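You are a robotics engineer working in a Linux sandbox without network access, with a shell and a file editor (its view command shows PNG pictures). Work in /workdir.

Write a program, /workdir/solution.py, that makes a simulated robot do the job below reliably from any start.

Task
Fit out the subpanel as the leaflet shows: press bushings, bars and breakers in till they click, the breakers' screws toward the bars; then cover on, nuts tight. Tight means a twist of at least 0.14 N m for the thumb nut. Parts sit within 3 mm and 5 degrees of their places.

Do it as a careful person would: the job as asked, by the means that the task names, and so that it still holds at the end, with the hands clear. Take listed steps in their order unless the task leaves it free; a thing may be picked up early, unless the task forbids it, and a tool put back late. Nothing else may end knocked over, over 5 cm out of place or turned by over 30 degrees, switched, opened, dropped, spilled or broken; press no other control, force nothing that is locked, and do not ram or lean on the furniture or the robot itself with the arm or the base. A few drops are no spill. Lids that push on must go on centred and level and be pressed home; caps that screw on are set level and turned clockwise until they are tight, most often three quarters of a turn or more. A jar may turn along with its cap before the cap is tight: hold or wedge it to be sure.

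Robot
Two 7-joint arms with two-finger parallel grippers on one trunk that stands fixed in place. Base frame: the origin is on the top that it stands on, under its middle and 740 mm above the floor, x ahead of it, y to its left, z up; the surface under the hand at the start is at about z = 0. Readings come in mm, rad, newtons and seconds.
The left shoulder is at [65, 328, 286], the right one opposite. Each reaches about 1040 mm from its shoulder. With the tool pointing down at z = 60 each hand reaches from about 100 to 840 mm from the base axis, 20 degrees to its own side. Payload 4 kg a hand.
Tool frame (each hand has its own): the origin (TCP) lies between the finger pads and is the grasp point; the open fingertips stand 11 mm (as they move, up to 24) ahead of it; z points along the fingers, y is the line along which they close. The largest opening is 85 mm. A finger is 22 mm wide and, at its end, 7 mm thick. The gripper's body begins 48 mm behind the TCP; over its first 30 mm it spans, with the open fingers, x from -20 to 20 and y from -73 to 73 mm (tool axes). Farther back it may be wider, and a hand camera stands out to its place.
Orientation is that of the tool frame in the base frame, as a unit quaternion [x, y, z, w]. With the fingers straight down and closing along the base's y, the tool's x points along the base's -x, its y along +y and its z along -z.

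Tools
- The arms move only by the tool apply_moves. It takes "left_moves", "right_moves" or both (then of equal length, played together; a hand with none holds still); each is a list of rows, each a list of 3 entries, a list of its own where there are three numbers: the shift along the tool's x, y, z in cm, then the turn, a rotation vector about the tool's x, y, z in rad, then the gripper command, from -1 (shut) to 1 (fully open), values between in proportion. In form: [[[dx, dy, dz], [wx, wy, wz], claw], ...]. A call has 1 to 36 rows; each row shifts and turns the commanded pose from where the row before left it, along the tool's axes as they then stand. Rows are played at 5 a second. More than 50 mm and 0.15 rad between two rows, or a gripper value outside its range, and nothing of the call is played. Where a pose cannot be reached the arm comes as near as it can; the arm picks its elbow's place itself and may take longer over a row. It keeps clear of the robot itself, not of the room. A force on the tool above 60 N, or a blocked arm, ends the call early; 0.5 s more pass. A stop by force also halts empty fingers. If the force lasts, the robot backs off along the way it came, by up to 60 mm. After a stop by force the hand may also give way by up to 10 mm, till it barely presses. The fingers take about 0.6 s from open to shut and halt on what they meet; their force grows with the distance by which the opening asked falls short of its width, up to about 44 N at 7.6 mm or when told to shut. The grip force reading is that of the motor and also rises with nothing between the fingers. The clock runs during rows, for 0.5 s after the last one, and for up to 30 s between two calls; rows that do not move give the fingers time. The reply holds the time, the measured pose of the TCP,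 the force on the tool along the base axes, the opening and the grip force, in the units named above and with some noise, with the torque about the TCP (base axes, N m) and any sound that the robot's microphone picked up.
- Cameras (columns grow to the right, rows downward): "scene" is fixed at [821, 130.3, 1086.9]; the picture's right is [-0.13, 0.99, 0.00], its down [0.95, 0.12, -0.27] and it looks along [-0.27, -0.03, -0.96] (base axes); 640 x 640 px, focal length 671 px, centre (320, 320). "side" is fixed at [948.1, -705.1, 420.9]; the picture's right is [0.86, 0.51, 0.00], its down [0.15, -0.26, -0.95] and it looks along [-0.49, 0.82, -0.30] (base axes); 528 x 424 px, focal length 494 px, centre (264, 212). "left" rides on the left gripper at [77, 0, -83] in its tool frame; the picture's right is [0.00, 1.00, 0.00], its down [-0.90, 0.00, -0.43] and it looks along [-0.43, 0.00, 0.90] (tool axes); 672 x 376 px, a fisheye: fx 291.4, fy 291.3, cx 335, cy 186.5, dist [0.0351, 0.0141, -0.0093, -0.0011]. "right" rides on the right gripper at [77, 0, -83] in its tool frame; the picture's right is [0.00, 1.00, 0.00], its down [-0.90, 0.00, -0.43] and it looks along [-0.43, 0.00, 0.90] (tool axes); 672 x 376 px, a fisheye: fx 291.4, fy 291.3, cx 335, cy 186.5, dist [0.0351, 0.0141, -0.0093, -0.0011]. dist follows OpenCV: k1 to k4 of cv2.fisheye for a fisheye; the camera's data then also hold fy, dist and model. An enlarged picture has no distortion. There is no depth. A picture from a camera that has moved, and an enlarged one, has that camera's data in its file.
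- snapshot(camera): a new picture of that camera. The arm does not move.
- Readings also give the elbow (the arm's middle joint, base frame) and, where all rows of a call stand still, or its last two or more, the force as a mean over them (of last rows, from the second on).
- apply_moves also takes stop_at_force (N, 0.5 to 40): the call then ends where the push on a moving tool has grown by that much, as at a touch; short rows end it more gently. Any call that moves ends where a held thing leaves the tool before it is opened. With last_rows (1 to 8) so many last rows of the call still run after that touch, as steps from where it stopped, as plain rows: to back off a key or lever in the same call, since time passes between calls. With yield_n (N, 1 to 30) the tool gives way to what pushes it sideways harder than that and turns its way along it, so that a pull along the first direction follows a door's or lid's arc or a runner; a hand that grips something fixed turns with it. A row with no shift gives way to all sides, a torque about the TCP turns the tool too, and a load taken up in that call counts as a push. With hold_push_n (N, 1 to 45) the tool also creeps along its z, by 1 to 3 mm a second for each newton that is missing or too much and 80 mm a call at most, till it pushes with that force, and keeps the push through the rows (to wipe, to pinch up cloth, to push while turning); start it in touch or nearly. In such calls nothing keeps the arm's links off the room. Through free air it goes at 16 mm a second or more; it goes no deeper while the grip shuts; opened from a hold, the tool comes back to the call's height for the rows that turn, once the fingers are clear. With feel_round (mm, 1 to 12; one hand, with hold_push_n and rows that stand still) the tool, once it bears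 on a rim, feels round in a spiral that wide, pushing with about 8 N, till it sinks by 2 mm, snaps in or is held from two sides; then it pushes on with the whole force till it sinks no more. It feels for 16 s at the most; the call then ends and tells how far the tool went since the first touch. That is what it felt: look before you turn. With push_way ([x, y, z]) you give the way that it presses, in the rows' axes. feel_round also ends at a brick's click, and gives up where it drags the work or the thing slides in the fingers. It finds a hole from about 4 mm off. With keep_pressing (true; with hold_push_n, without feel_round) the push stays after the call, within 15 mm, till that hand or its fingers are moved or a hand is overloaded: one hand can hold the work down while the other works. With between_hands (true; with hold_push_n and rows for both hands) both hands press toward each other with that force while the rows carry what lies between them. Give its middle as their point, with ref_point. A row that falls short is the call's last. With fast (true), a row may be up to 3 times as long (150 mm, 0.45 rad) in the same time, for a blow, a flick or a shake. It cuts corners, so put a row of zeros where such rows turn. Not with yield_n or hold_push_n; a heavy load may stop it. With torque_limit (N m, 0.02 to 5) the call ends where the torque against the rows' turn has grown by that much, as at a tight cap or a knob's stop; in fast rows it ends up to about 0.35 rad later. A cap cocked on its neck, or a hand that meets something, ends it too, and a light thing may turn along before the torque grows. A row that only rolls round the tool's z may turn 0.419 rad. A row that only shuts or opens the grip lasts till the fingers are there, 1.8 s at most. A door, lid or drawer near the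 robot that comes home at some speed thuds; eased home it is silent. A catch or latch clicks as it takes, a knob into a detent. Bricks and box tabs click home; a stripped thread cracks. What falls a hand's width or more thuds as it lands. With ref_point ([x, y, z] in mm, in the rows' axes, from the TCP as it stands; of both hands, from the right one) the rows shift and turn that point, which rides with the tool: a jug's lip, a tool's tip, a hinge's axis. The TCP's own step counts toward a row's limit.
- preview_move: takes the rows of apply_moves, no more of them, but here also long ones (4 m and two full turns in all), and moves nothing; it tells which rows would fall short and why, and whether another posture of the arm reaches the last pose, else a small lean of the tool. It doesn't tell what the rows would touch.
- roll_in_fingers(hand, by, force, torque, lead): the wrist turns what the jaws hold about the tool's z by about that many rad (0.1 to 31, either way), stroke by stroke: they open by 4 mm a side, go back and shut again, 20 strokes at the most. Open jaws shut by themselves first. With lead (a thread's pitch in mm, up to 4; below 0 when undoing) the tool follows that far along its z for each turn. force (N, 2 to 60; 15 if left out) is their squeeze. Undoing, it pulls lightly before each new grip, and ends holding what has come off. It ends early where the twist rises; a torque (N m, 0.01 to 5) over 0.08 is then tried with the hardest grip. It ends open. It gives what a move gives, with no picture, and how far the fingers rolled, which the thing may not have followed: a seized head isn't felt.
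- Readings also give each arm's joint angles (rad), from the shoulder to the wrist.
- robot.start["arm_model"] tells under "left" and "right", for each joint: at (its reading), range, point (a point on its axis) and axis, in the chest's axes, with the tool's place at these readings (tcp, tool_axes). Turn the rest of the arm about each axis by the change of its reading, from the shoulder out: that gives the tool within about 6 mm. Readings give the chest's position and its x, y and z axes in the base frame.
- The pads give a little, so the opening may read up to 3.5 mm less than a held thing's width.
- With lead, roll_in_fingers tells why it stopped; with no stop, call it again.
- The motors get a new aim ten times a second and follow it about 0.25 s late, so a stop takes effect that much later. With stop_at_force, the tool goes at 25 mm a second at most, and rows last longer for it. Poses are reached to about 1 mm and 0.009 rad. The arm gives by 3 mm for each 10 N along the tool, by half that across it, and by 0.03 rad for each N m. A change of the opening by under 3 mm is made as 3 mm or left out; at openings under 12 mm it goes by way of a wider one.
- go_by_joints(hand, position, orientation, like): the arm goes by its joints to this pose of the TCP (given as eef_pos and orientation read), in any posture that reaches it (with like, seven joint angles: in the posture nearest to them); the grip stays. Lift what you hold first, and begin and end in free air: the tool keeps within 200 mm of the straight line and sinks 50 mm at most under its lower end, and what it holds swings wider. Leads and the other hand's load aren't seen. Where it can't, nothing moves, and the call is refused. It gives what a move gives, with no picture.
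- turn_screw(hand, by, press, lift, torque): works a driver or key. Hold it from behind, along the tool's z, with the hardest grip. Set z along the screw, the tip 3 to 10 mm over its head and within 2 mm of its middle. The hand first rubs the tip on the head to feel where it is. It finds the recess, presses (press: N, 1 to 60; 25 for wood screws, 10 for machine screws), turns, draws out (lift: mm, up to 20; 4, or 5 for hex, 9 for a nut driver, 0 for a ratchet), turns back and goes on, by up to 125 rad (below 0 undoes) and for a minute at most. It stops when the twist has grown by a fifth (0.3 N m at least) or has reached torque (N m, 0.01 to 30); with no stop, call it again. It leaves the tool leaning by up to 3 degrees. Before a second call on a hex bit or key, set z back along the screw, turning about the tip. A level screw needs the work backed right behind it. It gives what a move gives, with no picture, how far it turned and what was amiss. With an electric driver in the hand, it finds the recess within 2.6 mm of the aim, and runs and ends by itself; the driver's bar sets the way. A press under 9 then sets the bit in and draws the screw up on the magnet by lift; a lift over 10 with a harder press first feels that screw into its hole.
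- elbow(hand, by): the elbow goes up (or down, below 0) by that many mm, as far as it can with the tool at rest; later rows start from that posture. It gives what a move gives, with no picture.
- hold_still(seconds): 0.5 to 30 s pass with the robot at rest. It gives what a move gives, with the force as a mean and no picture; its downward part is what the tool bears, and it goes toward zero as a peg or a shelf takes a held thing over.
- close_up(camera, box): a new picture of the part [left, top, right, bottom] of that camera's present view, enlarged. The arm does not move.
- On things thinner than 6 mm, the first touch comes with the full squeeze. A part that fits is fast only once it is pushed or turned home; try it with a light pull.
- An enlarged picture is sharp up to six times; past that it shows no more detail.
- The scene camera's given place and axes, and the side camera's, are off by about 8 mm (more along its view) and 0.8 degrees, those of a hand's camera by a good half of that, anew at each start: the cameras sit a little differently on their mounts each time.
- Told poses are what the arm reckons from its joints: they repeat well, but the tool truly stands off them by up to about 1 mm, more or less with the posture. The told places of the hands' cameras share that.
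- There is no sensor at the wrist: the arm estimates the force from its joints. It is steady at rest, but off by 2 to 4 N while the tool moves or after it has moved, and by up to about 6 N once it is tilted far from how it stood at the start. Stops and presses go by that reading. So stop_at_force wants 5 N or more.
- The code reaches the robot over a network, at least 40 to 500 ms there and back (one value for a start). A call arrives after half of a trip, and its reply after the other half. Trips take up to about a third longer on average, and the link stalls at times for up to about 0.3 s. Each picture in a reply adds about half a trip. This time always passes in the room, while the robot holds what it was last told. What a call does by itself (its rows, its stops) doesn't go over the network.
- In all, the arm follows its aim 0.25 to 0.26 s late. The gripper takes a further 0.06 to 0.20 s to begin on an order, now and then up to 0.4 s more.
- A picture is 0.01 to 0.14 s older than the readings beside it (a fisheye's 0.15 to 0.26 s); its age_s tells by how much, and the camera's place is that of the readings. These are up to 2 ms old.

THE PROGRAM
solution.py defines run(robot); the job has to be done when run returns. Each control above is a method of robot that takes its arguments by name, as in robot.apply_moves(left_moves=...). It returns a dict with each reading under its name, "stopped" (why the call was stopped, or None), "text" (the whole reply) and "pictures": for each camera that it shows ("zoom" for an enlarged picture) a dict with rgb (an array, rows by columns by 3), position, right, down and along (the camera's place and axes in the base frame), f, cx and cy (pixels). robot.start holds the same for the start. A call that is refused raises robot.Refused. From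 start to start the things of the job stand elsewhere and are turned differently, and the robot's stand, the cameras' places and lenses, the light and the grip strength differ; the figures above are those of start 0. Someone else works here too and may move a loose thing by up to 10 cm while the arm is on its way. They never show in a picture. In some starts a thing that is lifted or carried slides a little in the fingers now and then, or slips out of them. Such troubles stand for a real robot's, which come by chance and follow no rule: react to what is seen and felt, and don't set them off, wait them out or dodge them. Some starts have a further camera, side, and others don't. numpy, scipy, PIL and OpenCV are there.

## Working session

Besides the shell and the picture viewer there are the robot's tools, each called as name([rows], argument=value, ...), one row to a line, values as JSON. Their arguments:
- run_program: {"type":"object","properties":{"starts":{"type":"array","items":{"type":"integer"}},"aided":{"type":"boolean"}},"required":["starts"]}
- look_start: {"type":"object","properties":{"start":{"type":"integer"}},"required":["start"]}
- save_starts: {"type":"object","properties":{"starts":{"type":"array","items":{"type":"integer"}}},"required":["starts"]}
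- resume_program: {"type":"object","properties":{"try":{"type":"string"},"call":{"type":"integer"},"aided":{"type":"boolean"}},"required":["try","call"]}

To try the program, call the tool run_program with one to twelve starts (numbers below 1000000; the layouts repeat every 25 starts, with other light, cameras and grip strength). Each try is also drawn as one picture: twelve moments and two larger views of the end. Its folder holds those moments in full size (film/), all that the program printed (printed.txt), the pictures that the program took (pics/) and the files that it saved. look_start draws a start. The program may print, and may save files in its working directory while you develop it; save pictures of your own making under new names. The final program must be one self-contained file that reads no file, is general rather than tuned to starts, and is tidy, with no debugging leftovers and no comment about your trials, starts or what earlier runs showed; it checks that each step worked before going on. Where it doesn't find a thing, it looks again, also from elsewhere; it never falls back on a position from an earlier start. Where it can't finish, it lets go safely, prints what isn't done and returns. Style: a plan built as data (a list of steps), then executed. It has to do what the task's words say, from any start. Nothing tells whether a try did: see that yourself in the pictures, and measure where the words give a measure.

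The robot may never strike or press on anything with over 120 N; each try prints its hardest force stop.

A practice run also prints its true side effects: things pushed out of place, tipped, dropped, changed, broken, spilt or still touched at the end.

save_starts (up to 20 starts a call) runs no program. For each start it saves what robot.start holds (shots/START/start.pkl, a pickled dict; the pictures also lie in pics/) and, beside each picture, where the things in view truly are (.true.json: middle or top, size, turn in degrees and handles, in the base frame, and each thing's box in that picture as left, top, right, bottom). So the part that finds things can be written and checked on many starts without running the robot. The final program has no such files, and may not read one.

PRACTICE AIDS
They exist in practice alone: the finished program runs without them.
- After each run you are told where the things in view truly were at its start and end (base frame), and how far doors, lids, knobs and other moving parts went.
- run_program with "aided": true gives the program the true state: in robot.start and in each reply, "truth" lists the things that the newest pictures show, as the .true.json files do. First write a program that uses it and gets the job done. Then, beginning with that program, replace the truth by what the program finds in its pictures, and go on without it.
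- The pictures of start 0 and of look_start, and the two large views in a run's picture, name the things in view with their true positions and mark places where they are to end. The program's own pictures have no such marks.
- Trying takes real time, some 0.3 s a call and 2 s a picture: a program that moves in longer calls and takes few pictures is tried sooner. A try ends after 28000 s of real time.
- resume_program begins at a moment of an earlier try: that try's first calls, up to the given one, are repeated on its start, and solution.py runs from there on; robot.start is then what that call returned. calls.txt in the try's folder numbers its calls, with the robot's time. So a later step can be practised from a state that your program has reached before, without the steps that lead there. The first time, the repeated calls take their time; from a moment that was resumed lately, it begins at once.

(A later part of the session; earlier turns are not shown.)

```bash
cd /workdir/dev; cat src/i_job.py
```

```text
# ---------------------------------------------------------------- doing the job

PATIENCE, NUT_TWIST, NUT_PITCH, NUT_TRAVEL = 12, 0.25, 0.8, 4.2
NUT_IDLING = 1.8 * FULL * NUT_TRAVEL / NUT_PITCH
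FAILED_FITS = (ArithmeticError, IndexError, ValueError, cv2.error)
PROBES = [0 * Z] + [circle(0, 0, radius, 0, 8)[k] for radius in (1.7, 3.4) for k in (0, 4, 2, 6, 1, 5, 3, 7)]


class Lost(Trouble):
    """A part was looked for everywhere and not found."""


class Job:
    """Carries out the steps.

    held: the grip of each hand that holds something.  failures: tool frames that did not serve in this step.
    unfound: how many of each kind were looked for in vain.  blocked: whether something may lie on the step's seat.
    """

    def __init__(self, robot):
        self.rig = Rig(robot)
        self.cameras = Cameras(self.rig)
        self.world = World(self.rig, self.cameras)
        self.held, self.failures, self.step = {}, [], None
        self.unfound, self.retakes, self.blocked = {}, 0, False

    def planner(self):
        return Planner(self.rig, self.world, self.step, self.failures)

    # ---- getting about

    def move(self, hand, goal, opening=None):
        width = round(max(self.rig.width(hand), opening or 0))
        body = self.held[hand].body if hand in self.held else hand_shape(width).blocks
        self.rig.travel(hand, goal, body, np.r_[self.world.obstacles(), self.rig.blocks(OTHER[hand])], opening)

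    def rise(self, hand, by):
        self.rig.sure(self.rig.go(hand, shifted(self.rig.aims[hand], Z * by), step=25))

    def park(self, *hands):
        for hand in hands:
            bearing, arm = SIDE[hand] * 65 * DEG, self.rig.arms[hand]
            goal = fingers_down(np.r_[arm.shoulder[:2], HIGH] + turn(Z * bearing) @ X * 430, bearing)
            if self.world.bench is None:
                self.rise(hand, HIGH - self.rig.tool(hand)[2, 3])
                if self.rig.joints(hand)[1] < -0.2:
                    self.rise(hand, 30)
                    self.rig.sure(self.rig.by_joints(hand, goal, arm.posture(goal)))
            if gap(self.rig.tool(hand), goal)[0] > 20:
                self.move(hand, goal)

    # ---- getting ready

    def panel_sighting(self, camera, rough):
        view = self.cameras.look(camera, carry(rough, PANEL.shape.corners))
        score, frame = sight_panel(view, rough)
        if score < 0.5:
            raise Trouble(f"the {camera} camera does not show the panel clearly")
        return view.told, frame

    def calibrate(self, hand, rough):
        """Looks at the panel from three sides, and at the own fingers; gives the panel's frame."""
        arm, tools, sightings, pads = self.rig.arms[hand], [], [], []

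        def ease(tool):
            angles = arm.posture(raised(tool, HIGH))
            return -1 if angles is None else min(0.25, arm.slack(angles))

        for yaw, lean in ((70, 0), (0, -22), (-70, 0)):
            bearing = heading(rough[:3, 3] - arm.shoulder) + SIDE[hand] * yaw * DEG
            tools.append(max((self.cameras.aim(hand, rough[:3, 3] + Z * 25, 270, bearing, (lean + more) * DEG)
                              for more in (0, -12, 12, -24, 24)), key=ease))
        self.move(hand, raised(tools[0], HIGH))
        obstacles = np.r_[self.world.stand, BENCH.blocks(shifted(rough, Z * 100))]
        for tool in tools:
            self.rig.travel(hand, tool, hand_shape(85).blocks, obstacles)
            sightings.append(self.panel_sighting(hand, rough))
            view = self.cameras.look(hand, carry(self.rig.tool(hand), ball(PADS.middle, 65) * [0.4, 1, 0.4]))
            score, frame = sight_pads(view, self.rig.tool(hand))
            if score > 0.6:
                pads.append((view.told, frame, self.rig.tool(hand)))
        if not pads:
            raise Trouble(f"the {hand} camera does not show its fingers clearly")
        self.park(hand)
        return self.cameras.align(hand, sightings, pads)

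    def get_ready(self):
        """Finds the panel, and corrects the three cameras' places by it."""
        self.park(*HANDS)
        self.cameras.mounts.update({camera: np.eye(4) for camera in self.cameras.mounts})
        rough = find_panel(self.cameras.overview())
        told, seen = self.panel_sighting("scene", rough)
        mean = np.mean([self.calibrate(hand, rough) for hand in HANDS], 0)
        panel = pose(mean[:3, 3], turn(Z * heading(mean[:3, 0])))
        self.cameras.mounts["scene"] = inverse(told) @ panel @ inverse(seen) @ told
        self.world.panel, self.world.bench = panel, raised(panel, BOARD_TOP)

    # ---- knowing where everything is

    def look_for(self, lead):
        move = None if lead.is_behind_robot else self.planner().looking(lead.middle)
        if move is None:
            return []
        self.failures.append(move.tool)
        self.park(OTHER[move.hand])
        self.move(move.hand, move.tool, 85)
        return self.world.discover(move.hand, lead)

    def follow_up(self, kind, leads):
        """Looks at one lead after another while a part of the kind is missing; gives what was seen."""
        found = []
        for lead in leads:
            try:
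                found += self.look_for(lead)
            except Trouble:
                self.recover()
            if not self.world.missing(kind):
                break
        return found

    def hunt(self, kinds):
        """Looks with the hands' cameras for what is missing of these kinds, in the likeliest places first."""
        world, found = self.world, []
        for leads in (world.changes, world.leads_to, world.hints, world.everywhere):
            for kind in kinds:
                if world.missing(kind) and (leads != world.everywhere or kind is self.step.kind):
                    if leads == world.hints:
                        self.park(*HANDS)
                    found += self.follow_up(kind, leads(kind))
            world.admit(found, FAINT if leads == world.everywhere else LIKELY)
        self.unfound.update({kind: world.missing(kind) for kind in kinds})

    def at_hand(self):
        return [part for part in self.world.loose if part.kind is self.step.kind]

    def doubt_those_at_hand(self):
        for part in self.at_hand():
            self.world.doubt(part)

    def take_stock(self):
        """Accounts for every part, since one that is not known of could be knocked or built in."""
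        self.park(*HANDS)
        if self.blocked:
            self.doubt_those_at_hand()
            self.world.leads.append(Part(self.step.kind, self.world.panel @ self.step.seat, 1.0))
            self.unfound, self.blocked = {}, False
        self.world.survey()
        if not self.at_hand():
            self.unfound.pop(self.step.kind, None)
        self.hunt([kind for kinds in FAMILIES for kind in kinds
                   if kind.clamps and self.world.missing(kind) > self.unfound.get(kind, 0)])
        self.unfound = {kind: min(count, self.world.missing(kind)) for kind, count in self.unfound.items()}
        self.world.leads = []
        if not self.at_hand():
            raise Lost(f"no {self.step.kind.name} is seen")

    # ---- taking, passing on and letting go

    def holds(self, hand):
        return self.rig.asked[hand] == 0 and self.rig.width(hand) > 6

    def holds_squarely(self, hand, grip):
        return self.holds(hand) and -4.5 < self.rig.width(hand) - grip.width < 2.5

    def keeps(self, hand):
        if not self.holds(hand):
            raise Trouble(f"the {self.held[hand].kind.name} has left the {hand} hand")

    def close_on(self, hand, grip, tool, opening):
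        """Goes in, feeling for anything in the way, and shuts the fingers."""
        start = backed(tool, 30)
        self.rig.sure(self.rig.go(hand, start, opening))
        self.rig.settle(hand, start)
        stopped = self.rig.go(hand, tool, step=5, stop_at_force=10)["stopped"]
        fault = f"did not get to the {grip.kind.name}: {stopped}"
        if gap(self.rig.tool(hand), tool)[0] < 3:
            self.rig.grip(hand, 0)
            if self.holds_squarely(hand, grip):
                self.held[hand] = grip
                return
            fault = f"shut to {self.rig.width(hand)} mm, not on the {grip.kind.name}"
            self.rig.grip(hand, opening)
        self.failures.append(tool)
        self.rig.go(hand, start, step=25)
        raise Trouble(f"the {hand} hand {fault}")

    def choose(self):
        """The next move to take a part; where there is none, the parts are first looked at again from close by."""
        move = self.planner().next_pick()
        if move is None:
            self.doubt_those_at_hand()
            self.hunt([self.step.kind])
            move = self.planner().next_pick()
        if move is None:
            raise Trouble(f"no {self.step.kind.name} can be taken")
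        return move

    def pick(self, move):
        hand, part = move.hand, move.part
        self.park(OTHER[hand])
        for _ in range(3):
            self.failures.append(move.tool)
            self.move(hand, backed(move.tool, LOOK_BACK), move.opening)
            steady = self.world.inspect(hand, part)
            self.failures.pop()
            move = self.planner().picking([part], [hand])
            if move is None:
                raise Trouble(f"the {part.kind.name} lies otherwise than it seemed")
            distance, angle = gap(self.rig.tool(hand), backed(move.tool, LOOK_BACK))
            if steady and distance < 30 and angle < 0.3:
                break
        self.move(hand, backed(move.tool, LOOK_BACK), move.opening)
        try:
            if not steady:
                raise Trouble(f"the sightings of the {part.kind.name} do not agree")
            self.close_on(hand, move.grip, move.tool, move.opening)
        except Trouble:
            self.world.mistrust(part)
            raise
        self.world.take(part)
        self.rise(hand, max(30, 100 - part.corners[:, 2].min()))

    def examine(self, hand, holder):
        """Measures with one hand's camera how the part sits in the holder's fingers."""
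        grip, tool = self.held[holder], self.rig.tool(holder)
        if not self.holds_squarely(holder, grip):
            raise Trouble(f"the {grip.kind.name} has slipped in the {holder} hand")
        expected = grip.part(tool)
        view = self.cameras.look(hand, np.r_[expected.corners, ball(expected.middle, grip.kind.shape.radius + 8)])
        seen = in_fingers(expected, tool, carry(tool, Z * (fingertip(grip.width) - 5)), view, hand == holder)
        if seen.score < 0.25:
            raise Trouble(f"the {grip.kind.name} is not seen in the {holder} hand")
        self.held[holder] = Grip(seen.kind, inverse(seen.frame) @ tool, grip.width, grip.seats, measured=True)
        return seen

    def hand_over(self, move):
        giver, taker, opening = move.hand, OTHER[move.hand], min(85, move.taker.width + 14)
        self.move(giver, move.tool)
        for _ in range(2):
            tool = self.held[giver].part(self.rig.tool(giver)).frame @ move.taker.frame
            self.move(taker, backed(tool, STANDOFF), opening)
            part = self.examine(taker, giver)
            distance, angle = gap(tool, part.frame @ move.taker.frame)
            if part.kind is not move.taker.kind or angle > 1:
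                self.park(taker)
                return
            if distance < 5 and angle < 0.1:
                break
        tool = part.frame @ move.taker.frame
        if distances(move.taker.hand(tool, 14), self.rig.blocks(giver)).min() < 1:
            raise Trouble(f"the {part.kind.name} has slid too far to be passed on")
        self.close_on(taker, move.taker, tool, opening)
        del self.held[giver]
        self.rig.grip(giver, move.opening)
        self.rig.sure(self.rig.go(giver, backed(self.rig.tool(giver), 70), step=25))
        self.park(giver)

    def lower(self, hand, tool, beyond):
        """Goes down to the tool's frame and beyond until something is felt."""
        self.rig.go(hand, shifted(tool, -Z * beyond), step=2.5, stop_at_force=7)
        self.keeps(hand)

    def height_over(self, hand, tool):
        return self.rig.tool(hand)[2, 3] - tool[2, 3]

    def release(self, hand):
        """Counts the held part as lying where it now is."""
        part = self.held.pop(hand).part(self.rig.tool(hand))
        part.score = SURE
        self.world.loose.append(part)
        return part

    def let_go(self, hand, opening):
        for _ in range(3):
            if self.rig.force(hand)[2] > 8:
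                self.rig.go(hand, shifted(self.rig.aims[hand], Z * (self.rig.force(hand)[2] - 4) / STIFFNESS))
        part = self.release(hand)
        self.rig.grip(hand, opening)
        return part

    def set_down(self, hand):
        move = self.planner().setting_down(hand, self.held[hand], anyhow=True)
        if move is None:
            raise Trouble(f"there is no room to lay the {self.held[hand].kind.name} down")
        self.failures.append(move.tool)
        self.move(hand, shifted(move.tool, Z * HOVER))
        self.rig.sure(self.rig.go(hand, shifted(move.tool, Z * 25)))
        self.lower(hand, move.tool, 14)
        self.let_go(hand, max(move.opening, self.rig.width(hand) + 8))
        self.rise(hand, LOOK_BACK)

    # ---- bringing a part to its seat

    def in_hand(self, hand):
        return [self.held[hand].part(self.rig.tool(hand)).screen] if hand in self.held else []

    def sight_open_panel(self, hand):
        self.world.measure_panel(hand, self.in_hand(hand))

    def sight_row(self, hand):
        self.world.measure_row(hand, self.in_hand(hand))

    def sight_stud(self, hand):
        if hand in self.held:
            self.world.measure_stud(hand, self.step.place, self.in_hand(hand))

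    def hover(self, hand):
        """Measures the held part and its seat from just above; gives the move that seats it."""
        for _ in range(3):
            move = self.planner().seating(hand, self.held[hand])
            if move:
                self.move(hand, shifted(move.tool, Z * HOVER))
                self.examine(hand, hand)
                self.step.sight(self, hand)
                move = self.planner().seating(hand, self.held[hand])
            if move and gap(self.rig.tool(hand), move.tool)[1] < 0.3:
                return move
        raise Trouble(f"the {self.step.kind.name} sits badly in the {hand} hand")

    def probe(self, hand, tool):
        """Touches down at the tool's frame, then all round it while the part stands on the rim of its seat."""
        step, clicks, touches = self.step, self.rig.clicks, []

        def touch(offset):
            target = shifted(tool, self.world.panel[:3, :3] @ (offset + np.array(step.aside) / 4))
            if touches:
                clear = tool[2, 3] + max(step.touch + 7, self.height_over(hand, tool) + 3)
                self.rise(hand, clear - self.rig.aims[hand][2, 3])
            self.rig.sure(self.rig.go(hand, raised(target, self.rig.aims[hand][2, 3])))
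            self.lower(hand, target, 6)
            if step.forces and self.rig.clicks == clicks and step.play < self.height_over(hand, tool) - step.touch < 5:
                self.rig.push(hand, step.forces[0])
            return self.height_over(hand, tool) - step.touch

        for offset in PROBES:
            height = touch(offset)
            touches.append((height + 0.15 * np.linalg.norm(offset), offset))
            if self.rig.clicks > clicks:
                return height < 4
            if height < max(step.play, np.median([each for each, _ in touches]) - 2.5):
                return True
        return touch(min(touches, key=lambda each: each[0])[1]) < 4

    def bring_home(self, hand):
        """Lowers the held part into its seat; gives the move that has it there."""
        for _ in range(2):
            move = self.hover(hand)
            beside = shifted(move.tool, self.world.panel[:3, :3] @ self.step.aside + Z * self.step.above)
            self.rig.sure(self.rig.go(hand, shifted(beside, Z * (HOVER - self.step.above))))
            if not self.rig.go(hand, beside, step=5, stop_at_force=10)["stopped"]:
                drift = (self.rig.tool(hand) - beside)[:3, 3] * [1, 1, 0]
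                if self.probe(hand, shifted(move.tool, -drift)):
                    return move
            self.keeps(hand)
            self.rise(hand, HOVER - self.height_over(hand, move.tool))
        self.failures.append(move.tool)
        self.blocked = True
        raise Trouble(f"the {self.step.kind.name} does not go into its place")

    def in_place(self, hand, part, within=3.5):
        """Whether the hand's camera shows the part on the step's seat."""
        seat = self.world.panel @ self.step.seat
        view = self.cameras.look(hand, ball(carry(seat, part.kind.shape.middle), part.kind.shape.radius + 15))
        seen = near_seat(part.kind, seat, view, self.world.screens(part)[1:])
        if seen.score > 0.3:
            part.frame = seen.frame
        return seen.score > 0.25 and seen.lies_on(seat, within)

    def retake(self):
        """Grips a part that has come to lie on the step's seat; gives the move that has it there, or None."""
        step, seat = self.step, self.world.panel @ self.step.seat
        part = next((part for part in self.at_hand() if part.lies_on(seat, 9)), None)
        may_be_fast = step.kind is NUT or (step.forces and self.clicked())
        if part is None or (self.retakes > 1 and not may_be_fast):
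            return None
        self.retakes += 1
        move = Planner(self.rig, self.world, step, self.failures, part).retaking()
        if move:
            self.failures.append(move.tool)
            self.park(OTHER[move.hand])
            self.move(move.hand, shifted(move.tool, Z * LOOK_BACK), move.opening)
            step.sight(self, move.hand)
        if not (move and self.in_place(move.hand, part, step.leeway)):
            raise Trouble(f"the {step.kind.name} lies badly on its seat")
        move.tool = self.world.panel @ step.seat @ inverse(seat) @ move.tool
        tool, off = shifted(move.tool, Z * step.touch / 2), (part.frame - self.world.panel @ step.seat)[:3, 3]
        self.close_on(move.hand, move.grip, shifted(tool, off * [1, 1, 0]), move.opening)
        self.world.take(part)
        if step.forces:
            self.rig.go(move.hand, tool)
        return move

    # ---- making it fast

    def clicked(self):
        """Whether more clicks were heard than the parts that are known to be in account for."""
        return self.rig.clicks > len(self.world.seats)

    def press_from_above(self, hand, yaw):
        """Presses on the part with the tips of the shut fingers until it clicks."""
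        top = carry(self.world.panel @ self.step.seat, self.step.top)
        tool, clicks = fingers_down(top + Z * fingertip(0), yaw), self.rig.clicks
        self.rig.grip(hand, 0)
        self.rig.sure(self.rig.go(hand, shifted(tool, Z * 15)))
        self.rig.go(hand, shifted(tool, -Z * 5), step=2.5, stop_at_force=7)
        for force in (30, 38, 45):
            if self.rig.clicks == clicks:
                self.rig.push(hand, force)
        for _ in range(6):
            if self.rig.clicks == clicks and 35 < self.rig.force(hand)[2] < 51:
                self.rig.go(hand, shifted(self.rig.aims[hand], -Z * 1.5))
        self.rig.go(hand, shifted(tool, Z * HOVER), step=20)

    def press_in(self, move, clicks):
        """Presses the part until it clicks: in the grip first, then with shut fingers from above."""
        hand = move.hand
        for force in self.step.forces:
            if self.rig.clicks == clicks:
                self.rig.push(hand, force)
        part = self.let_go(hand, move.opening)
        self.rise(hand, HOVER)
        if self.rig.clicks == clicks:
            if not self.in_place(hand, part):
                raise Trouble(f"the {part.kind.name} stands badly in its place")
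            self.press_from_above(hand, heading(move.tool[:3, 0]))
        if not self.clicked():
            raise Trouble(f"the {part.kind.name} did not click")
        return part

    def lay_on(self, move, _):
        self.rig.push(move.hand, 10)
        part = self.let_go(move.hand, move.opening)
        self.rise(move.hand, HOVER + 40)
        if not self.in_place(move.hand, part):
            raise Trouble("the cover does not lie flat on the panel")
        return part

    def roll(self, hand, nut):
        """Turns the nut until the twist stops it at once; tells whether it did, and how far the fingers rolled.

        Between goes the fingers are set back low on the nut, since they can creep off it.
        """
        level, rolled = (self.world.panel @ self.step.seat)[2, 3] + NUT_TRAVEL + fingertip(20), 0.0
        for by in (5, *[24] * 7):
            reply = self.rig.call("roll_in_fingers", hand=hand, by=by, force=20, torque=NUT_TWIST, lead=NUT_PITCH)
            tight = "twist" in (reply["stopped"] or "") and reply["fingers rolled"] < 1
            rolled += reply["fingers rolled"]
            self.rig.grip(hand, 32)
            yaw = heading(self.rig.tool(hand)[:3, 0])
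            self.rig.go(hand, fingers_down(np.r_[nut.middle[:2], level], yaw), step=2.5, stop_at_force=10)
            if tight or rolled > NUT_IDLING:
                break
        return tight, rolled

    def comes_off(self, hand, nut):
        """Tries the nut with a light pull, and keeps it if it follows."""
        tool = self.rig.tool(hand)
        self.rig.grip(hand, 0)
        if self.rig.go(hand, shifted(tool, Z * 15), step=2.5, stop_at_force=7)["stopped"] or not self.holds(hand):
            self.rig.grip(hand, 32)
            return False
        self.world.loose.remove(nut)
        self.held[hand] = Grip(NUT, inverse(nut.frame @ NUT.flip) @ tool, self.rig.width(hand), False)
        return True

    def screw_on(self, move, _):
        """Tightens the nut.  One that is upside down looks no different, but never takes the thread."""
        hand = move.hand
        self.rig.push(hand, 5)
        nut = self.release(hand)
        nut.frame = raised(nut.frame, (self.world.panel @ self.step.seat)[2, 3])
        tight, rolled = self.roll(hand, nut)
        idle = not tight and rolled > NUT_IDLING and self.comes_off(hand, nut)
        self.rise(hand, HOVER)
        if idle:
            raise Trouble("the nut is upside down")
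        if not self.in_place(hand, nut, self.step.leeway):
            raise Trouble("the nut is not on its stud")
        if not tight:
            raise Trouble("the nut is not tight")
        return nut

    # ---- one step of the plan

    def advance(self):
        """Brings the step nearer to its end; tells whether it is done."""
        clicks, move = self.rig.clicks, None
        if not self.held:
            self.take_stock()
            move = self.retake()
            if move is None:
                self.pick(self.choose())
        if move is None:
            (hand, grip), planner = next(iter(self.held.items())), self.planner()
            if planner.seating(hand, grip):
                move = self.bring_home(hand)
            elif planner.handing(hand, grip):
                self.hand_over(planner.handing(hand, grip))
            else:
                self.set_down(hand)
        if move:
            self.world.build_in(self.step.action(self, move, clicks), self.step.seat)
        return move is not None

    def fit_part(self, step):
        if step is not self.step:
            self.step, self.failures, self.retakes = step, [], 0
        if not any(self.advance() for _ in range(10)):
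            raise Trouble(f"the {step.kind.name} cannot be brought upright")

    def recover(self):
        """Notes where a part was dropped, lays down what is still held and takes the hands clear."""
        for hand in sorted(HANDS, key=lambda hand: hand in self.held):
            tool = self.rig.tool(hand)
            if hand in self.held:
                self.rig.grip(hand, 0)
                if not self.holds(hand):
                    grip = self.held.pop(hand)
                    self.world.leads.append(self.world.fallen(grip.kind, grip.part(tool).frame, SURE))
            if tool[2, 3] < 170:
                self.rig.go(hand, shifted(tool, Z * 60), step=20)
            if hand in self.held:
                self.set_down(hand)
            self.park(hand)

    def persist(self, name, action):
        """Tries an action until it works, tidying up after each failure; tells whether it did."""
        spent = 0
        while spent < PATIENCE:
            try:
                if spent:
                    self.recover()
                action()
                return True
            except (Trouble, *FAILED_FITS) as trouble:
                print(f"{name}: {trouble}")
                spent += 4 if isinstance(trouble, Lost) else 1
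        return False


# ---------------------------------------------------------------- the plan

@dataclass(eq=False)
class Step:
    """One part to go to its place, which is given in the panel's frame.

    The part comes down `aside` from its seat until it is `above` it, and first bears on it `touch` mm high,
    or up to `play` higher.  It is pressed with the `forces` in the grip, and after that on its `top`.
    It counts as on its seat when it is seen within `leeway`.  The hand may lean by `steepest`.
    """
    name: str
    kind: Kind
    place: tuple
    action: callable = Job.press_in
    sight: callable = Job.sight_open_panel
    aside: tuple = (0, 0, 0)
    above: float = 12.0
    touch: float = 0.0
    play: float = 1.8
    forces: tuple = ()
    top: tuple = (0, 0, 0)
    leeway: float = 3.5
    steepest: float = 32 * DEG

    @property
    def seat(self):
        return pose(self.place)


PLAN = [
    *(Step(f"bushing {number}", KINDS["bushing"], (x, y, 2.0), touch=1.4, forces=(15, 24), top=(0, 0, 16))
      for number, (x, y) in enumerate(HOLES, 1)),
    *(Step(name, KINDS[name], (x, y, FLOOR), touch=2.8, forces=(15, 24, 32), top=(0, 0, 21))
      for name, (x, y) in HOLDERS.items()),
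    *(Step(f"{rating} breaker in slot {int(slot)}", KINDS[f"{rating} breaker"], (slot_x(slot), 0, SLOT_FLOOR),
           aside=(2.5, 0, 0), touch=1.7, forces=(15, 24, 32), top=(0, -9, 58), steepest=20 * DEG)
      for rating, slot in SLOTS),
    Step("cover", COVER, (0, 0, RIM), Job.lay_on, Job.sight_row, above=26, play=6, steepest=8 * DEG),
    *(Step(f"thumb nut {number}", NUT, (x, y, RIM + 2), Job.screw_on, Job.sight_stud, above=18, touch=NUT_TRAVEL,
           leeway=7, steepest=5 * DEG) for number, (x, y) in enumerate(STUDS, 1)),
]


def run(robot):
    job, left = Job(robot), list(PLAN)
    if job.persist("getting ready", job.get_ready):
        while left and job.persist(left[0].name, partial(job.fit_part, left[0])):
            left.pop(0)
    job.persist("taking the hands clear", job.recover)
    print("Not done: " + ", ".join(step.name for step in left) if left else "The subpanel is fitted out.")
```

```bash
cd /workdir/dev; cat src/g_world.py; cat src/f_finding.py
```

```text
# ---------------------------------------------------------------- what is known of the bench

TILE = 118.0
NEAR_TILES = list(product((-270, -50, 170, 390), (-155, 70)))
TILES = list(product((-490, -270, -50, 170, 390, 610), (-155, 70, 295)))
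SURE, LIKELY, FAINT = 0.55, 0.46, 0.33


class World:
    """The panel, the parts that are in it and the things that lie about.

    leads: parts that may be there; ghosts: parts that were believed to be there and were not.
    before: for the kind last taken, the overview and the loose parts at that time.
    change: where the overview differs from that one.
    """

    def __init__(self, rig, cameras):
        self.rig, self.cameras = rig, cameras
        self.bench = self.panel = self.overview = self.change = None
        self.loose, self.leads, self.ghosts, self.seats = [], [], [], []
        self.lifted, self.pictures, self.before = set(), {}, {}
        stand = Shape(1e3).block(-65, 65, -65, 65, 0, 900)
        for x, y, _ in (arm.shoulder for arm in rig.arms.values()):
            stand.block(x - 50, x + 50, y - 50, y + 50, 0, 190)
        self.stand = stand.done().blocks(np.eye(4))

    def things(self, without=None):
        seated = [Part(kind, self.panel @ seat) for kind, seat in self.seats]
        return [Part(PANEL, self.panel)] + seated + [part for part in self.loose if part is not without]

    def screens(self, without=None):
        return [thing.screen for thing in self.things(without)]

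    @property
    def covered(self):
        return any(kind is COVER for kind, _ in self.seats)

    def clutter(self, without=None):
        """The things that a dropped part is not looked for on: all but the panel, with its cover if that is on."""
        return self.screens(without)[1 + self.covered * len(self.seats):]

    def obstacles(self, without=None):
        """Blocks round everything; the bench is set a little lower, since fingertips work close above it."""
        if self.bench is None:
            return np.r_[self.stand, BENCH.blocks(pose(Z * 280))]
        blocks = [BENCH.blocks(shifted(self.bench, -Z * 1.5)), self.stand]
        for thing in self.things(without):
            blocks.append(thing.blocks)
            blocks[-1][:, 3:6] += 12 * (thing.kind is LEAFLET)
        return np.concatenate(blocks)

    def over_panel(self, points):
        x, y, _ = carry(inverse(self.panel), points).T
        return (np.abs(x) < 122) & (np.abs(y) < 97)

    def floor(self, kind, points):
        """The height at which a thing of this kind would lie at each of the points."""
        x, y, _ = carry(inverse(self.bench), points).T
        within = RIM + 2 if self.covered else RIM if kind is COVER else np.where(np.abs(y) < 38, SLOT_FLOOR, FLOOR)
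        heights = BOARD_TOP + np.where(self.over_panel(points), within, 12 * (kind is COVER))
        return heights * ((np.abs(x) < 356) & (np.abs(y + 50) < 166) & (kind is not LEAFLET))

    def fallen(self, kind, frame, score):
        return Part(kind, shifted(frame, -Z * clearance(kind, frame, self.floor)), score)

    def missing(self, kind):
        return kind.count - sum(thing.kind is kind for thing in self.things())

    def is_at_source(self, part):
        return any(part.is_near(other, part.kind.shape.radius / 2) for other in self.before[part.kind][1])

    def is_background(self, part):
        """Whether the scene camera shows just what it showed at this place before such a part was taken."""
        if part.kind not in self.before or self.is_at_source(part):
            return False
        points = carry(part.frame, part.kind.shape.points[::3])
        shown = self.overview.shows(points + Z * 2, self.screens(part))
        return shown.mean() > 0.4 and np.mean(sample(self.change, self.overview.project(points[shown])[0]) > 0) < 0.3

    def belief(self, part, instead_of=None):
        """The part's score: less where it has misled before or nothing has changed, none within a bulky thing."""
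        solid = np.concatenate([self.stand] + [thing.blocks for thing in self.things(instead_of)])
        if part.kind is not LEAFLET and distances(part.blocks, solid[solid[:, 3:5].max(1) > 3]).min() < -8:
            return 0.0
        if part.kind.clamps and part.is_behind_robot:
            return 0.0
        misled = sum(part.is_near(ghost, 15) for ghost in self.ghosts)
        return part.score * 0.8 ** misled * 0.4 ** self.is_background(part)

    def admit(self, parts, least):
        """Takes on those of the parts that are still missing and likely enough; tells whether there were any."""
        count = len(self.loose)
        for part in ranked(parts):
            if part.score > least and self.missing(part.kind) > 0 and self.belief(part) > least:
                earlier = (lead for lead in self.leads if lead.kind is part.kind and lead.is_near(part, 25))
                part.keep_face(next(earlier, part))
                self.loose.append(part)
        return len(self.loose) > count

    def doubt(self, part):
        self.loose.remove(part)
        self.leads.append(part)

    def mistrust(self, part):
        self.doubt(part)
        self.ghosts.append(part)

    def take(self, part):
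        self.before = {part.kind: (self.overview, [other for other in self.loose if other.kind is part.kind])}
        self.change = differences(self.overview, self.overview)
        self.loose.remove(part)
        self.lifted.add(part.kind)

    def build_in(self, part, seat):
        self.loose.remove(part)
        self.seats.append((part.kind, seat))
        self.before = {}

    def mask(self, view, kind):
        """Keeps searches off known things; the panel is searched only for what may have dropped into it."""
        things = self.clutter() if kind in self.lifted else self.screens()
        view.pass_over(things + [(edge, self.bench, 0) for edge in BENCH_EDGES])
        return view

    # ---- with the scene camera; the arms must be out of its way

    def scene(self, kind, x, y):
        """A picture of one tile of the bench; large things need the whole view."""
        if kind.small and (x, y) not in self.pictures:
            self.pictures[x, y] = self.cameras.look("scene", carry(self.bench, rectangle(x, x, y, y, 20, -TILE - 47)))
        return self.pictures[x, y] if kind.small else self.overview

    def survey(self):
        """Brings the list of loose things up to date; what is not seen clearly becomes a lead."""
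        self.pictures, self.overview = {}, self.cameras.overview()
        for earlier, _ in self.before.values():
            self.change = differences(earlier, self.overview)
        for part in [part for part in self.loose if not self.still_there(part)]:
            self.doubt(part)
        for last, kinds in product((False, True), FAMILIES):
            kinds = [kind for kind in kinds if self.missing(kind) > 0]
            if kinds:
                areas = [(self.mask(self.scene(kinds[0], x, y), None), self.bench @ pose((x, y, 0)), TILE)
                         for x, y in (NEAR_TILES if kinds[0].small else TILES)]
                found = sightings(kinds, areas, self.floor, self.screens(), 4 + 3 * sum(map(self.missing, kinds)))
                self.admit(found, FAINT if last and not kinds[0].clamps else SURE)
                self.leads += found * last

    def still_there(self, part):
        place, shape, screens = carry(inverse(self.bench), part.middle)[:2], part.kind.shape, self.screens(part)
        view = self.scene(part.kind, *min(TILES, key=lambda centre: np.abs(place - centre).max()))
        if view.shows(part.corners + Z * 3, screens).mean() < 0.25:
            return True
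        reaches = np.multiply((4, 3, 2, 2, 1.5), shape.grain)
        frame = fit(shape, part.frame, view, reaches, (4, 4, 0.5, 0.02, 0.02, 0.05), screens)
        seen = judged([part.kind], frame, view, screens)[0]
        return seen.score > 0.3 and seen.is_near(part, 3 * shape.grain)

    # ---- where to look for a missing part

    def promising(self, kind, parts):
        parts = [part for part in parts if part.kind is kind and part.score > 0.25 and self.belief(part) > 0.25]
        return distinct(parts, self.missing(kind) + 2)

    def leads_to(self, kind):
        return self.promising(kind, self.leads)

    def changes(self, kind):
        """Parts at the places that have changed since one was taken; the place that it left comes last."""
        if kind not in self.before:
            return []
        self.overview.pass_over([part.screen for part in self.loose])
        change, found = self.change * self.overview.unexplained, []
        _, labels, _, middles = cv2.connectedComponentsWithStats(cv2.dilate(np.uint8(change > 0), np.ones((5, 5))))
        amounts = np.bincount(labels.ravel(), change.ravel())
        for k in np.argsort(-amounts)[:4]:
            guess = pose(self.overview.point_at(middles[k], 45), self.bench[:3, :3]) @ pose(-kind.shape.middle)
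            if amounts[k] > max(3, amounts.max() / 25):
                found.append(Part(kind, grounded(kind, guess, self.overview, self.floor), FAINT))
        return sorted(found, key=self.is_at_source)

    def hints(self, kind):
        """What the scene camera shows that could be such a part, however it lies."""
        self.pictures = {}
        return self.promising(kind, [part for x, y in TILES for part in self.spotted(
            kind, self.scene(kind, x, y), carry(self.bench, (x, y, 0)))])

    def everywhere(self, kind):
        """Parts that it may have been taken for, and then places all over the bench, the panel first."""
        lookalikes = [part for part in self.loose if part.kind is not kind and part.kind in family(kind)]
        for part in lookalikes:
            self.loose.remove(part)
            yield part
        places = [(x, y) for x, y in product((-60, 60), (-45, 45))] + sorted(TILES, key=np.linalg.norm)
        for x, y in places:
            yield self.fallen(kind, self.bench @ pose((x, y, 0)), 0.0)

    def spotted(self, kind, view, place):
        """Parts of this kind that the view shows within a tile round the place, however they lie."""
        spots = place + np.array(list(product((-75, 0, 75), (-75, 0, 75), [0]))) @ self.bench[:3, :3].T
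        spots[:, 2] = self.floor(kind, spots) + 0.45 * kind.shape.radius
        screens, view = self.screens(), self.mask(view, kind)
        areas = [(view, pose(spot, self.bench[:3, :3]), WINDOW) for spot in spots]
        found = sightings([kind], areas, self.floor, screens, 4)
        return found + tumbled([kind], [(view, spot) for spot in spots if kind.small], self.floor, screens, 6)

    # ---- with a hand's camera

    def close_view(self, hand, part):
        return self.cameras.look(hand, ball(part.middle, part.kind.shape.radius + 45))

    def recognised(self, view, rough):
        """The likeliest part that the view shows at a rough sighting, however it lies."""
        kinds, screens = family(rough.kind), self.screens(rough)
        view.pass_over(self.clutter(rough))
        found = refined(kinds, rough.frame, view, self.floor, screens, 14)
        if rough.kind.slender:
            lying = sightings(kinds, [(view, pose(rough.middle, self.bench[:3, :3]), 20)], self.floor, screens, 3)
            for part in found[:1] + lying[:1]:
                found += rolled(part, view, self.floor, screens)
            found += lying + rolled(ranked(found + lying)[0], view, self.floor, screens)
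        worth = partial(self.belief, instead_of=rough)
        if worth(likeliest(found, rough, worth)) < SURE and rough.kind.small:
            found = ranked(found + tumbled(kinds, [(view, rough.middle)], self.floor, screens, 10))[:30]
        return likeliest(found, rough, worth)

    def discover(self, hand, lead):
        """Looks for a part at the lead, or else all round it; gives what was seen."""
        found = [self.recognised(self.close_view(hand, lead), lead)] if lead.score else []
        if not self.admit(found, SURE):
            view = self.cameras.look(hand, ball(lead.middle, TILE + 30))
            for rough in self.promising(lead.kind, self.spotted(lead.kind, view, lead.middle)):
                found.append(self.recognised(self.close_view(hand, rough), rough))
            self.admit(found, SURE)
        return found

    def inspect(self, hand, target):
        """Measures the target and its neighbours; tells whether it lies where it was seen before."""
        view = self.close_view(hand, target)
        seen = self.recognised(view, target)
        steady = seen.is_near(target, 10)
        if (seen.score < FAINT) if steady else (self.belief(seen, target) < LIKELY):
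            self.mistrust(target)
            raise Trouble(f"the {target.kind.name} is not where it was seen")
        target.update(seen)
        for part in self.loose:
            if part is not target and part.kind.leans and part.kind.small and part.distance(target) < 28:
                view.pass_over([])
                seen = likeliest(refined(family(part.kind), part.frame, view, self.floor, self.screens(part), 6), part)
                if seen.score > 0.5:
                    part.update(seen)
        return steady

    def measured(self, view, shape, frame, screens, spread):
        starts = [frame @ pose(step) for step in (0 * Z, *circle(0, 0, 2.5, 0, 4), *circle(0, 0, 5, 0, 4))]
        return best_fit(shape, starts, view, (4, 3, 3, 2, 1.5, 1.5, 1, 1), spread, expected=frame, others=screens)

    def measure_panel(self, hand, held=()):
        """Sets the panel's frame to what this hand's camera shows."""
        view = self.cameras.look(hand, carry(self.panel, PANEL.shape.corners))
        score, frame = self.measured(view, PANEL.shape, self.panel, [*self.screens()[1:], *held],
                                     (5, 5, 2, 0.003, 0.003, 0.02))
        if score < 0.45:
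            raise Trouble("the panel is not seen clearly")
        self.panel = frame

    def measure_row(self, hand, held):
        """Sets the panel's frame by the breakers, as far as they show through the cover's window."""
        view = self.cameras.look(hand, carry(self.panel, ROW.corners))
        screens = [part.screen for part in self.loose] + held
        score, frame = self.measured(view, ROW, self.panel, screens, (3, 3, 0.7, 0.002, 0.002, 0.01))
        if score > 0.35:
            self.panel = frame

    def measure_stud(self, hand, place, held):
        """Sets the panel's frame by the stud at this place."""
        foot = pose(np.r_[self.panel[:2, 3], BOARD_TOP], turn(Z * heading(self.panel[:3, 0]))) @ pose(place)
        view, spread = self.cameras.look(hand, ball(foot[:3, 3], 28)), (1.5, 1.5, 0.05, 0.001, 0.001, 0.001)
        starts = [foot] + [frame for _, frame in search(view, STUD, [foot], foot, 10, 0.25, 8)]
        score, foot = best_fit(STUD, starts, view, (1, 0.8, 0.6, 0.5, 0.5), spread, held, 0.5)
        if score < 0.4:
            raise Trouble("the stud is not seen clearly")
        self.panel = foot @ pose(-np.array(place))
# ---------------------------------------------------------------- finding parts

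HUES = {"red": (0, 0.5), "coral": (-33, 0.33), "orange": (-42, 0.45), "brass": (-75, 0.3),
        "green": (-152, 0.2), "blue": (132, 0.28)}
SHADES = {"black": (-3, -0.35), "grey": (-0.7, 0.2), "white": (0, 2), "silver": (-0.6, 2),
          "dull": (-3, -0.1)}
LEANS = [turn(16 * DEG * (np.cos(way) * X + np.sin(way) * Y)) for way in np.arange(8) * np.pi / 4]
FAMILIES = sorted({kind.shape: [other for other in KINDS.values() if other.shape is kind.shape]
                   for kind in KINDS.values()}.values(), key=lambda kinds: -kinds[0].shape.radius)


@dataclass(eq=False)
class Part:
    kind: Kind
    frame: np.ndarray
    score: float = 0.0

    @property
    def middle(self):
        return carry(self.frame, self.kind.shape.middle)

    @property
    def corners(self):
        return carry(self.frame, self.kind.shape.corners)

    @property
    def blocks(self):
        return self.kind.shape.blocks(self.frame)

    @property
    def screen(self):
        return self.kind.shape, self.frame, 0.5

    @property
    def is_behind_robot(self):
        return self.middle[0] < 40

    def distance(self, other):
        return distances(self.blocks, other.blocks).min()

    def keep_face(self, earlier):
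        """Takes a part that looks the same both ways up to lie as it was last known to."""
        if self.kind.reversible and self.frame[:3, 2] @ earlier.frame[:3, 2] < 0:
            self.frame = self.frame @ self.kind.flip

    def update(self, seen):
        seen.keep_face(self)
        self.kind, self.frame, self.score = seen.kind, seen.frame, seen.score

    def is_near(self, other, within):
        return np.linalg.norm(self.middle - other.middle) < within

    def lies_on(self, seat, within):
        """Whether the part stands as it would on the seat, and no farther off than this."""
        distance, angle = min((gap(self.frame @ same, seat) for same in self.kind.symmetries), key=lambda each: each[1])
        return distance < within and angle < (12 if self.kind.round else 5) * DEG


def likeness(colour, tones):
    """How well each tone matches the colour, from 0 to 1."""
    chroma = np.hypot(tones[:, 0], tones[:, 1])
    if colour in HUES:
        hue, least = HUES[colour]
        off = np.angle((tones[:, 0] + 1j * tones[:, 1]) * np.exp(-1j * hue * DEG))
        return np.exp(-(off / (30 * DEG)) ** 4) / (1 + (0.75 * least / (chroma + 1e-6)) ** 6)
    low, high = SHADES[colour]
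    off = np.maximum(0, np.maximum(low - tones[:, 2], tones[:, 2] - high))
    return np.exp(-(off / 0.4) ** 2) / (1 + (chroma / 0.25) ** 6)


def judged(kinds, frame, view, others):
    """A part of each of the kinds, which share one shape, scored by its edges and its colours.

    Where two kinds fit about equally well, neither counts fully.
    """
    shape = kinds[0].shape
    edges, count = agreement(shape, frame, view, others, 1.5 * shape.grain)
    edges *= min(1, 2.5 * count / (1 + len(shape.edges_seen_from(carry(inverse(frame), view.frame[:3, 3])))))
    labels, tones = patch_tones(view, shape, frame, others)
    scores = []
    for kind in kinds:
        score = edges
        for label, colour in kind.colours.items():
            found = np.sort(likeness(colour, tones[labels == label]))
            match = (found[len(found) // 3:].sum() + 0.25) / (len(found) - len(found) // 3 + 0.3)
            score *= 1 - (0.15 if label == "metal" else 0.6) * (1 - match)
        scores.append(score)
    doubt = 0.88 if sum(score > 0.9 * max(scores) for score in scores) > 1 else 1
    return [Part(kind, frame, score * doubt) for kind, score in zip(kinds, scores)]


def find_panel(view):
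    """The panel's rough frame in a picture of the whole bench."""
    shape, centre = PANEL.shape, np.array([450, 0, BOARD_TOP])
    peaks = search(view, shape, turned_about(shape, UPRIGHT, centre, 4 * DEG), pose(centre + Z * 25), 300, 3, 6)
    frames = [fit(shape, frame, view, (8, 6, 5, 4, 3, 3, 3), (30, 30, 0.1, 0.01, 0.01, 0.2)) for _, frame in peaks]
    return ranked(judged([PANEL], frame, view, [])[0] for frame in frames)[0].frame


def family(kind):
    return next(kinds for kinds in FAMILIES if kind in kinds)


def likeliest(parts, before, worth=lambda part: part.score):
    """The best of the parts, where one like the earlier sighting is given the benefit of the doubt."""
    return max(parts, key=lambda part: worth(part) * (1.2 if part.kind is before.kind else 1)
               * (1.1 if gap(part.frame, before.frame)[1] < 1 else 1))


def ranked(parts):
    return sorted(parts, key=lambda part: -part.score)


def distinct(parts, count):
    """The likeliest of the parts that lie in different places."""
    chosen = []
    for part in ranked(parts):
        if not any(part.is_near(other, 0.6 * part.kind.shape.radius) for other in chosen):
            chosen.append(part)
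    return chosen[:count]


def levelled(kind, frame):
    """The frame tipped into the nearest of the kind's rests."""
    up = max((frame[:3, :3] @ rest[2] for rest, _ in kind.rests), key=lambda way: way[2])
    if kind.round and abs(frame[2, 2]) < 0.7:
        up = unit(Z - frame[:3, 2] * frame[2, 2])
    middle = carry(frame, kind.shape.middle)
    return pose(middle, turn(swing_between(up, Z))) @ pose(-middle) @ frame


def clearance(kind, frame, floor):
    corners = carry(frame, kind.shape.corners)
    return (corners[:, 2] - floor(kind, corners)).min()


def grounded(kind, frame, view, floor):
    """The frame, slid along the line of sight until the thing rests on the floor."""
    sight = unit(carry(frame, kind.shape.middle) - view.frame[:3, 3])
    return shifted(frame, sight * clearance(kind, frame, floor) / -sight[2])


def supported(part, floor, others):
    """Whether the part could stay as it lies: on its own footing, or at a step or another thing."""
    points = carry(part.frame, part.kind.shape.points)
    below = floor(part.kind, points)
    footing = points[points[:, 2] - below < 3] - part.middle
    if np.ptp(below) > 0 or (len(footing) and (footing @ circle(0, 0, 1, 0, 16).T).max(0).min() > 1):
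        return True
    return any(distances(part.blocks, shape.blocks(frame)).min() < 3 for shape, frame, _ in others)


def polished(kinds, frame, view, floor, others, lean):
    """Parts of these kinds, fitted from the frame on; `lean` tells how freely they may tilt."""
    kind, shape, close = kinds[0], kinds[0].shape, view.camera in HANDS

    def fitted(start, reaches):
        rise = 8
        if not close or clearance(kind, start, floor) < 4:
            start, rise = grounded(kind, start, view, floor), 0.3
        return fit(shape, start, view, np.multiply(reaches, shape.grain), (10, 10, rise, lean, lean, 0.2), others)

    frame, parts = fitted(fitted(frame, (4, 4, 3)), (3, 3, 2)), []
    if kind.reversible and frame[2, 2] < -0.3:
        frame = frame @ kind.flip
    for twin in [np.eye(4), *kind.twins]:
        parts += judged(kinds, fitted(frame @ twin, (2.5, 2, 1.5, 1.2)), view, others)
    for part in parts:
        oddities = int(clearance(kind, part.frame, floor) > 4) + (not supported(part, floor, others))
        part.score *= (1 - lean * (0.25 if close else 0.7)) * 0.85 ** oddities
    return parts


def refined(kinds, rough, view, floor, others, reach=12):
    """Parts of these kinds that the view shows near a rough frame, the likeliest first."""
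    kind, shape, close = kinds[0], kinds[0].shape, view.camera in HANDS
    middle, level = carry(rough, shape.middle), levelled(kind, rough)

    def starts(frame, tilts):
        yaws = (0,) if kind.round else np.array([-5, 0, 5]) * shape.grain / shape.radius
        turned = [pose(middle, tilt @ turn(Z * yaw)) @ pose(-middle) @ frame for tilt, yaw in product(tilts, yaws)]
        offsets = (-15, 0, 15) if close else (0,)
        guesses = [moved for guess in turned for moved in nearer_and_farther(view, shape, guess, offsets)]
        return [found for _, found in search(view, shape, guesses, pose(middle), reach, 1.5 * shape.grain, 1)]

    trials = [(frame, 0.002) for frame in starts(level, [UPRIGHT]) + [level] * close]
    if kind.leans or gap(level, rough)[1] > 0.05:
        trials += [(frame, 0.15) for frame in starts(level, LEANS) + starts(rough, [UPRIGHT]) + [rough] * close]
    return ranked(part for frame, lean in trials for part in polished(kinds, frame, view, floor, others, lean))


def rolled(part, view, floor, others):
    """Parts that lie along the same line as this slender one, on each of its rests."""
    kind, shape, line, parts = part.kind, part.kind.shape, turn(Z * heading(part.frame[:3, 0])), []
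    for rest, span in kind.rests:
        for yaw in np.arange(0, span - 1e-6, np.pi):
            level = grounded(kind, pose(part.middle, line @ turn(Z * yaw) @ rest) @ pose(-shape.middle), view, floor)
            starts = [shifted(level, line @ (x, y, 0)) for x, y in product((-4, 0, 4), (-8, -4, -2, 0, 2, 4, 8))]
            _, best = best_fit(shape, starts, view, (3, 2, 1.5), (10, 10, 0.3, 0.002, 0.002, 0.1), others=others)
            parts += polished([kind], best, view, floor, others, 0.002)
    return parts


def sightings(kinds, areas, floor, others, count):
    """Likely parts of these kinds, the likeliest first.  An area is a view, a frame on the board and a reach."""
    kind, shape, peaks = kinds[0], kinds[0].shape, []
    for view, centre, reach in areas:
        place = np.r_[centre[:2, 3], floor(kind, centre[:3, 3])]
        guesses = [frame for rest, span in kind.rests[:None if kind.leans else 1]
                   for frame in turned_about(shape, centre[:3, :3] @ rest, place, 6 * shape.grain / shape.radius, span)]
        plane = pose(carry(guesses[-1], shape.middle), centre[:3, :3])
        for score, frame in search(view, shape, guesses, plane, reach, 2 * shape.grain, count):
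            peaks.append((score + max(part.score for part in judged(kinds, frame, view, others)), frame, view))
    chosen = []
    for _, frame, view in sorted(peaks, key=lambda peak: -peak[0]):
        middle = carry(frame, shape.middle)
        near = sum(np.linalg.norm(carry(other, shape.middle) - middle) < 0.5 * shape.radius for other, _ in chosen)
        if len(chosen) < count and near < 2 + kind.leans:
            chosen.append((frame, view))
    return ranked(part for frame, view in chosen for part in refined(kinds, frame, view, floor, others))


def tumbled(kinds, windows, floor, others, count):
    """Parts of these kinds that lie in any way at all, the likeliest first.  A window is a view and a point."""
    kind, shape = kinds[0], kinds[0].shape
    peaks = [(score, frame, view) for view, centre in windows
             for score, frame in search_all_ways(view, shape, kind.round, centre)]
    fitted = []
    for _, frame, view in sorted(peaks, key=lambda peak: -peak[0])[:12 * count]:
        spread = (10, 10, 8 if view.camera in HANDS else 1, 0.2, 0.2, 0.2)
        frame = fit(shape, frame, view, np.multiply((0.14, 0.1, 0.07), shape.radius), spread, others)
        fitted.append((max(part.score for part in judged(kinds, frame, view, others)), frame, view))
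    chosen = []
    for _, frame, view in sorted(fitted, key=lambda each: -each[0]):
        if len(chosen) < count and all(gap(frame, other)[0] > 8 or gap(frame, other)[1] > 0.25 for other, _ in chosen):
            chosen.append((frame, view))
    starts = [(start, view) for frame, view in chosen
              for start in [grounded(kind, frame, view, floor)] + [frame] * (view.camera in HANDS)]
    return ranked(part for frame, view in starts for part in polished(kinds, frame, view, floor, others, 0.15))


def slid(shape, guesses, view, reach, count):
    """The guesses, slid across the line of sight to where they match best."""
    plane = pose(carry(guesses[0], shape.middle), view.frame[:3, :3] @ FINGERS_DOWN)
    return [frame for _, frame in search(view, shape, guesses, plane, reach, 0.8 * shape.grain ** 3, count)]


def in_fingers(expected, tool, pads, view, own):
    """The part as the view shows it between the pads, where it may have slid and swivelled."""
    kind, shape = expected.kind, expected.kind.shape
    angles = (0, -0.1, 0.1, -0.2, 0.2, -0.35, 0.35)
    side = 0.7 if own else 3
    spread = (5, side, 4, 0.02 * side, 0.15 if kind.leans and kind.small else 0.04, 0.02 * side)
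    best = partial(best_fit, shape, view=view, reaches=(3, 3, 2, 2, 1.5, 1, 0.8), spread=spread,
                   within=0.9, expected=expected.frame, axes=tool[:3, :3])
    guesses = [nudged(expected.frame, pads, np.r_[0 * Z, tool[:3, 1] * angle]) for angle in angles]
    guesses += [shifted(expected.frame, tool[:3, 2] * by) for by in (6, 12)]
    _, frame = best(guesses[:3] + [frame for guess in guesses for frame in slid(shape, [guess], view, 12, 2)])
    if kind.leans:
        _, frame = best([shifted(frame, tool[:3, 0] * by) for by in (0, -3, 3, -6, 6)])
        nearby = [shifted(expected.frame, tool[:3, :3] @ (x, 0, z)) for x, z in product((0, -2, 2), repeat=2)]
        _, frame = best(nearer_and_farther(view, shape, frame, (0, -2, 2, -4, 4)) + nearby, reaches=(1.5, 1.5, 1, 0.8))
    twins = [frame] + [fit(shape, frame @ twin, view, (1.5, 1), spread, axes=tool[:3, :3]) for twin in kind.twins]
    return likeliest([part for twin in twins for part in judged(family(kind), twin, view, [])], expected)


def near_seat(kind, seat, view, others):
    """The part as the view shows it on or beside its seat."""
    starts = [seat] + slid(kind.shape, [seat], view, 12, 2)
    _, frame = best_fit(kind.shape, starts, view, (3, 3, 2, 2, 1.5, 1), (5, 5, 2, 0.05, 0.05, 0.05),
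                        others=others, expected=seat)
    return judged([kind], frame, view, others)[0]
```

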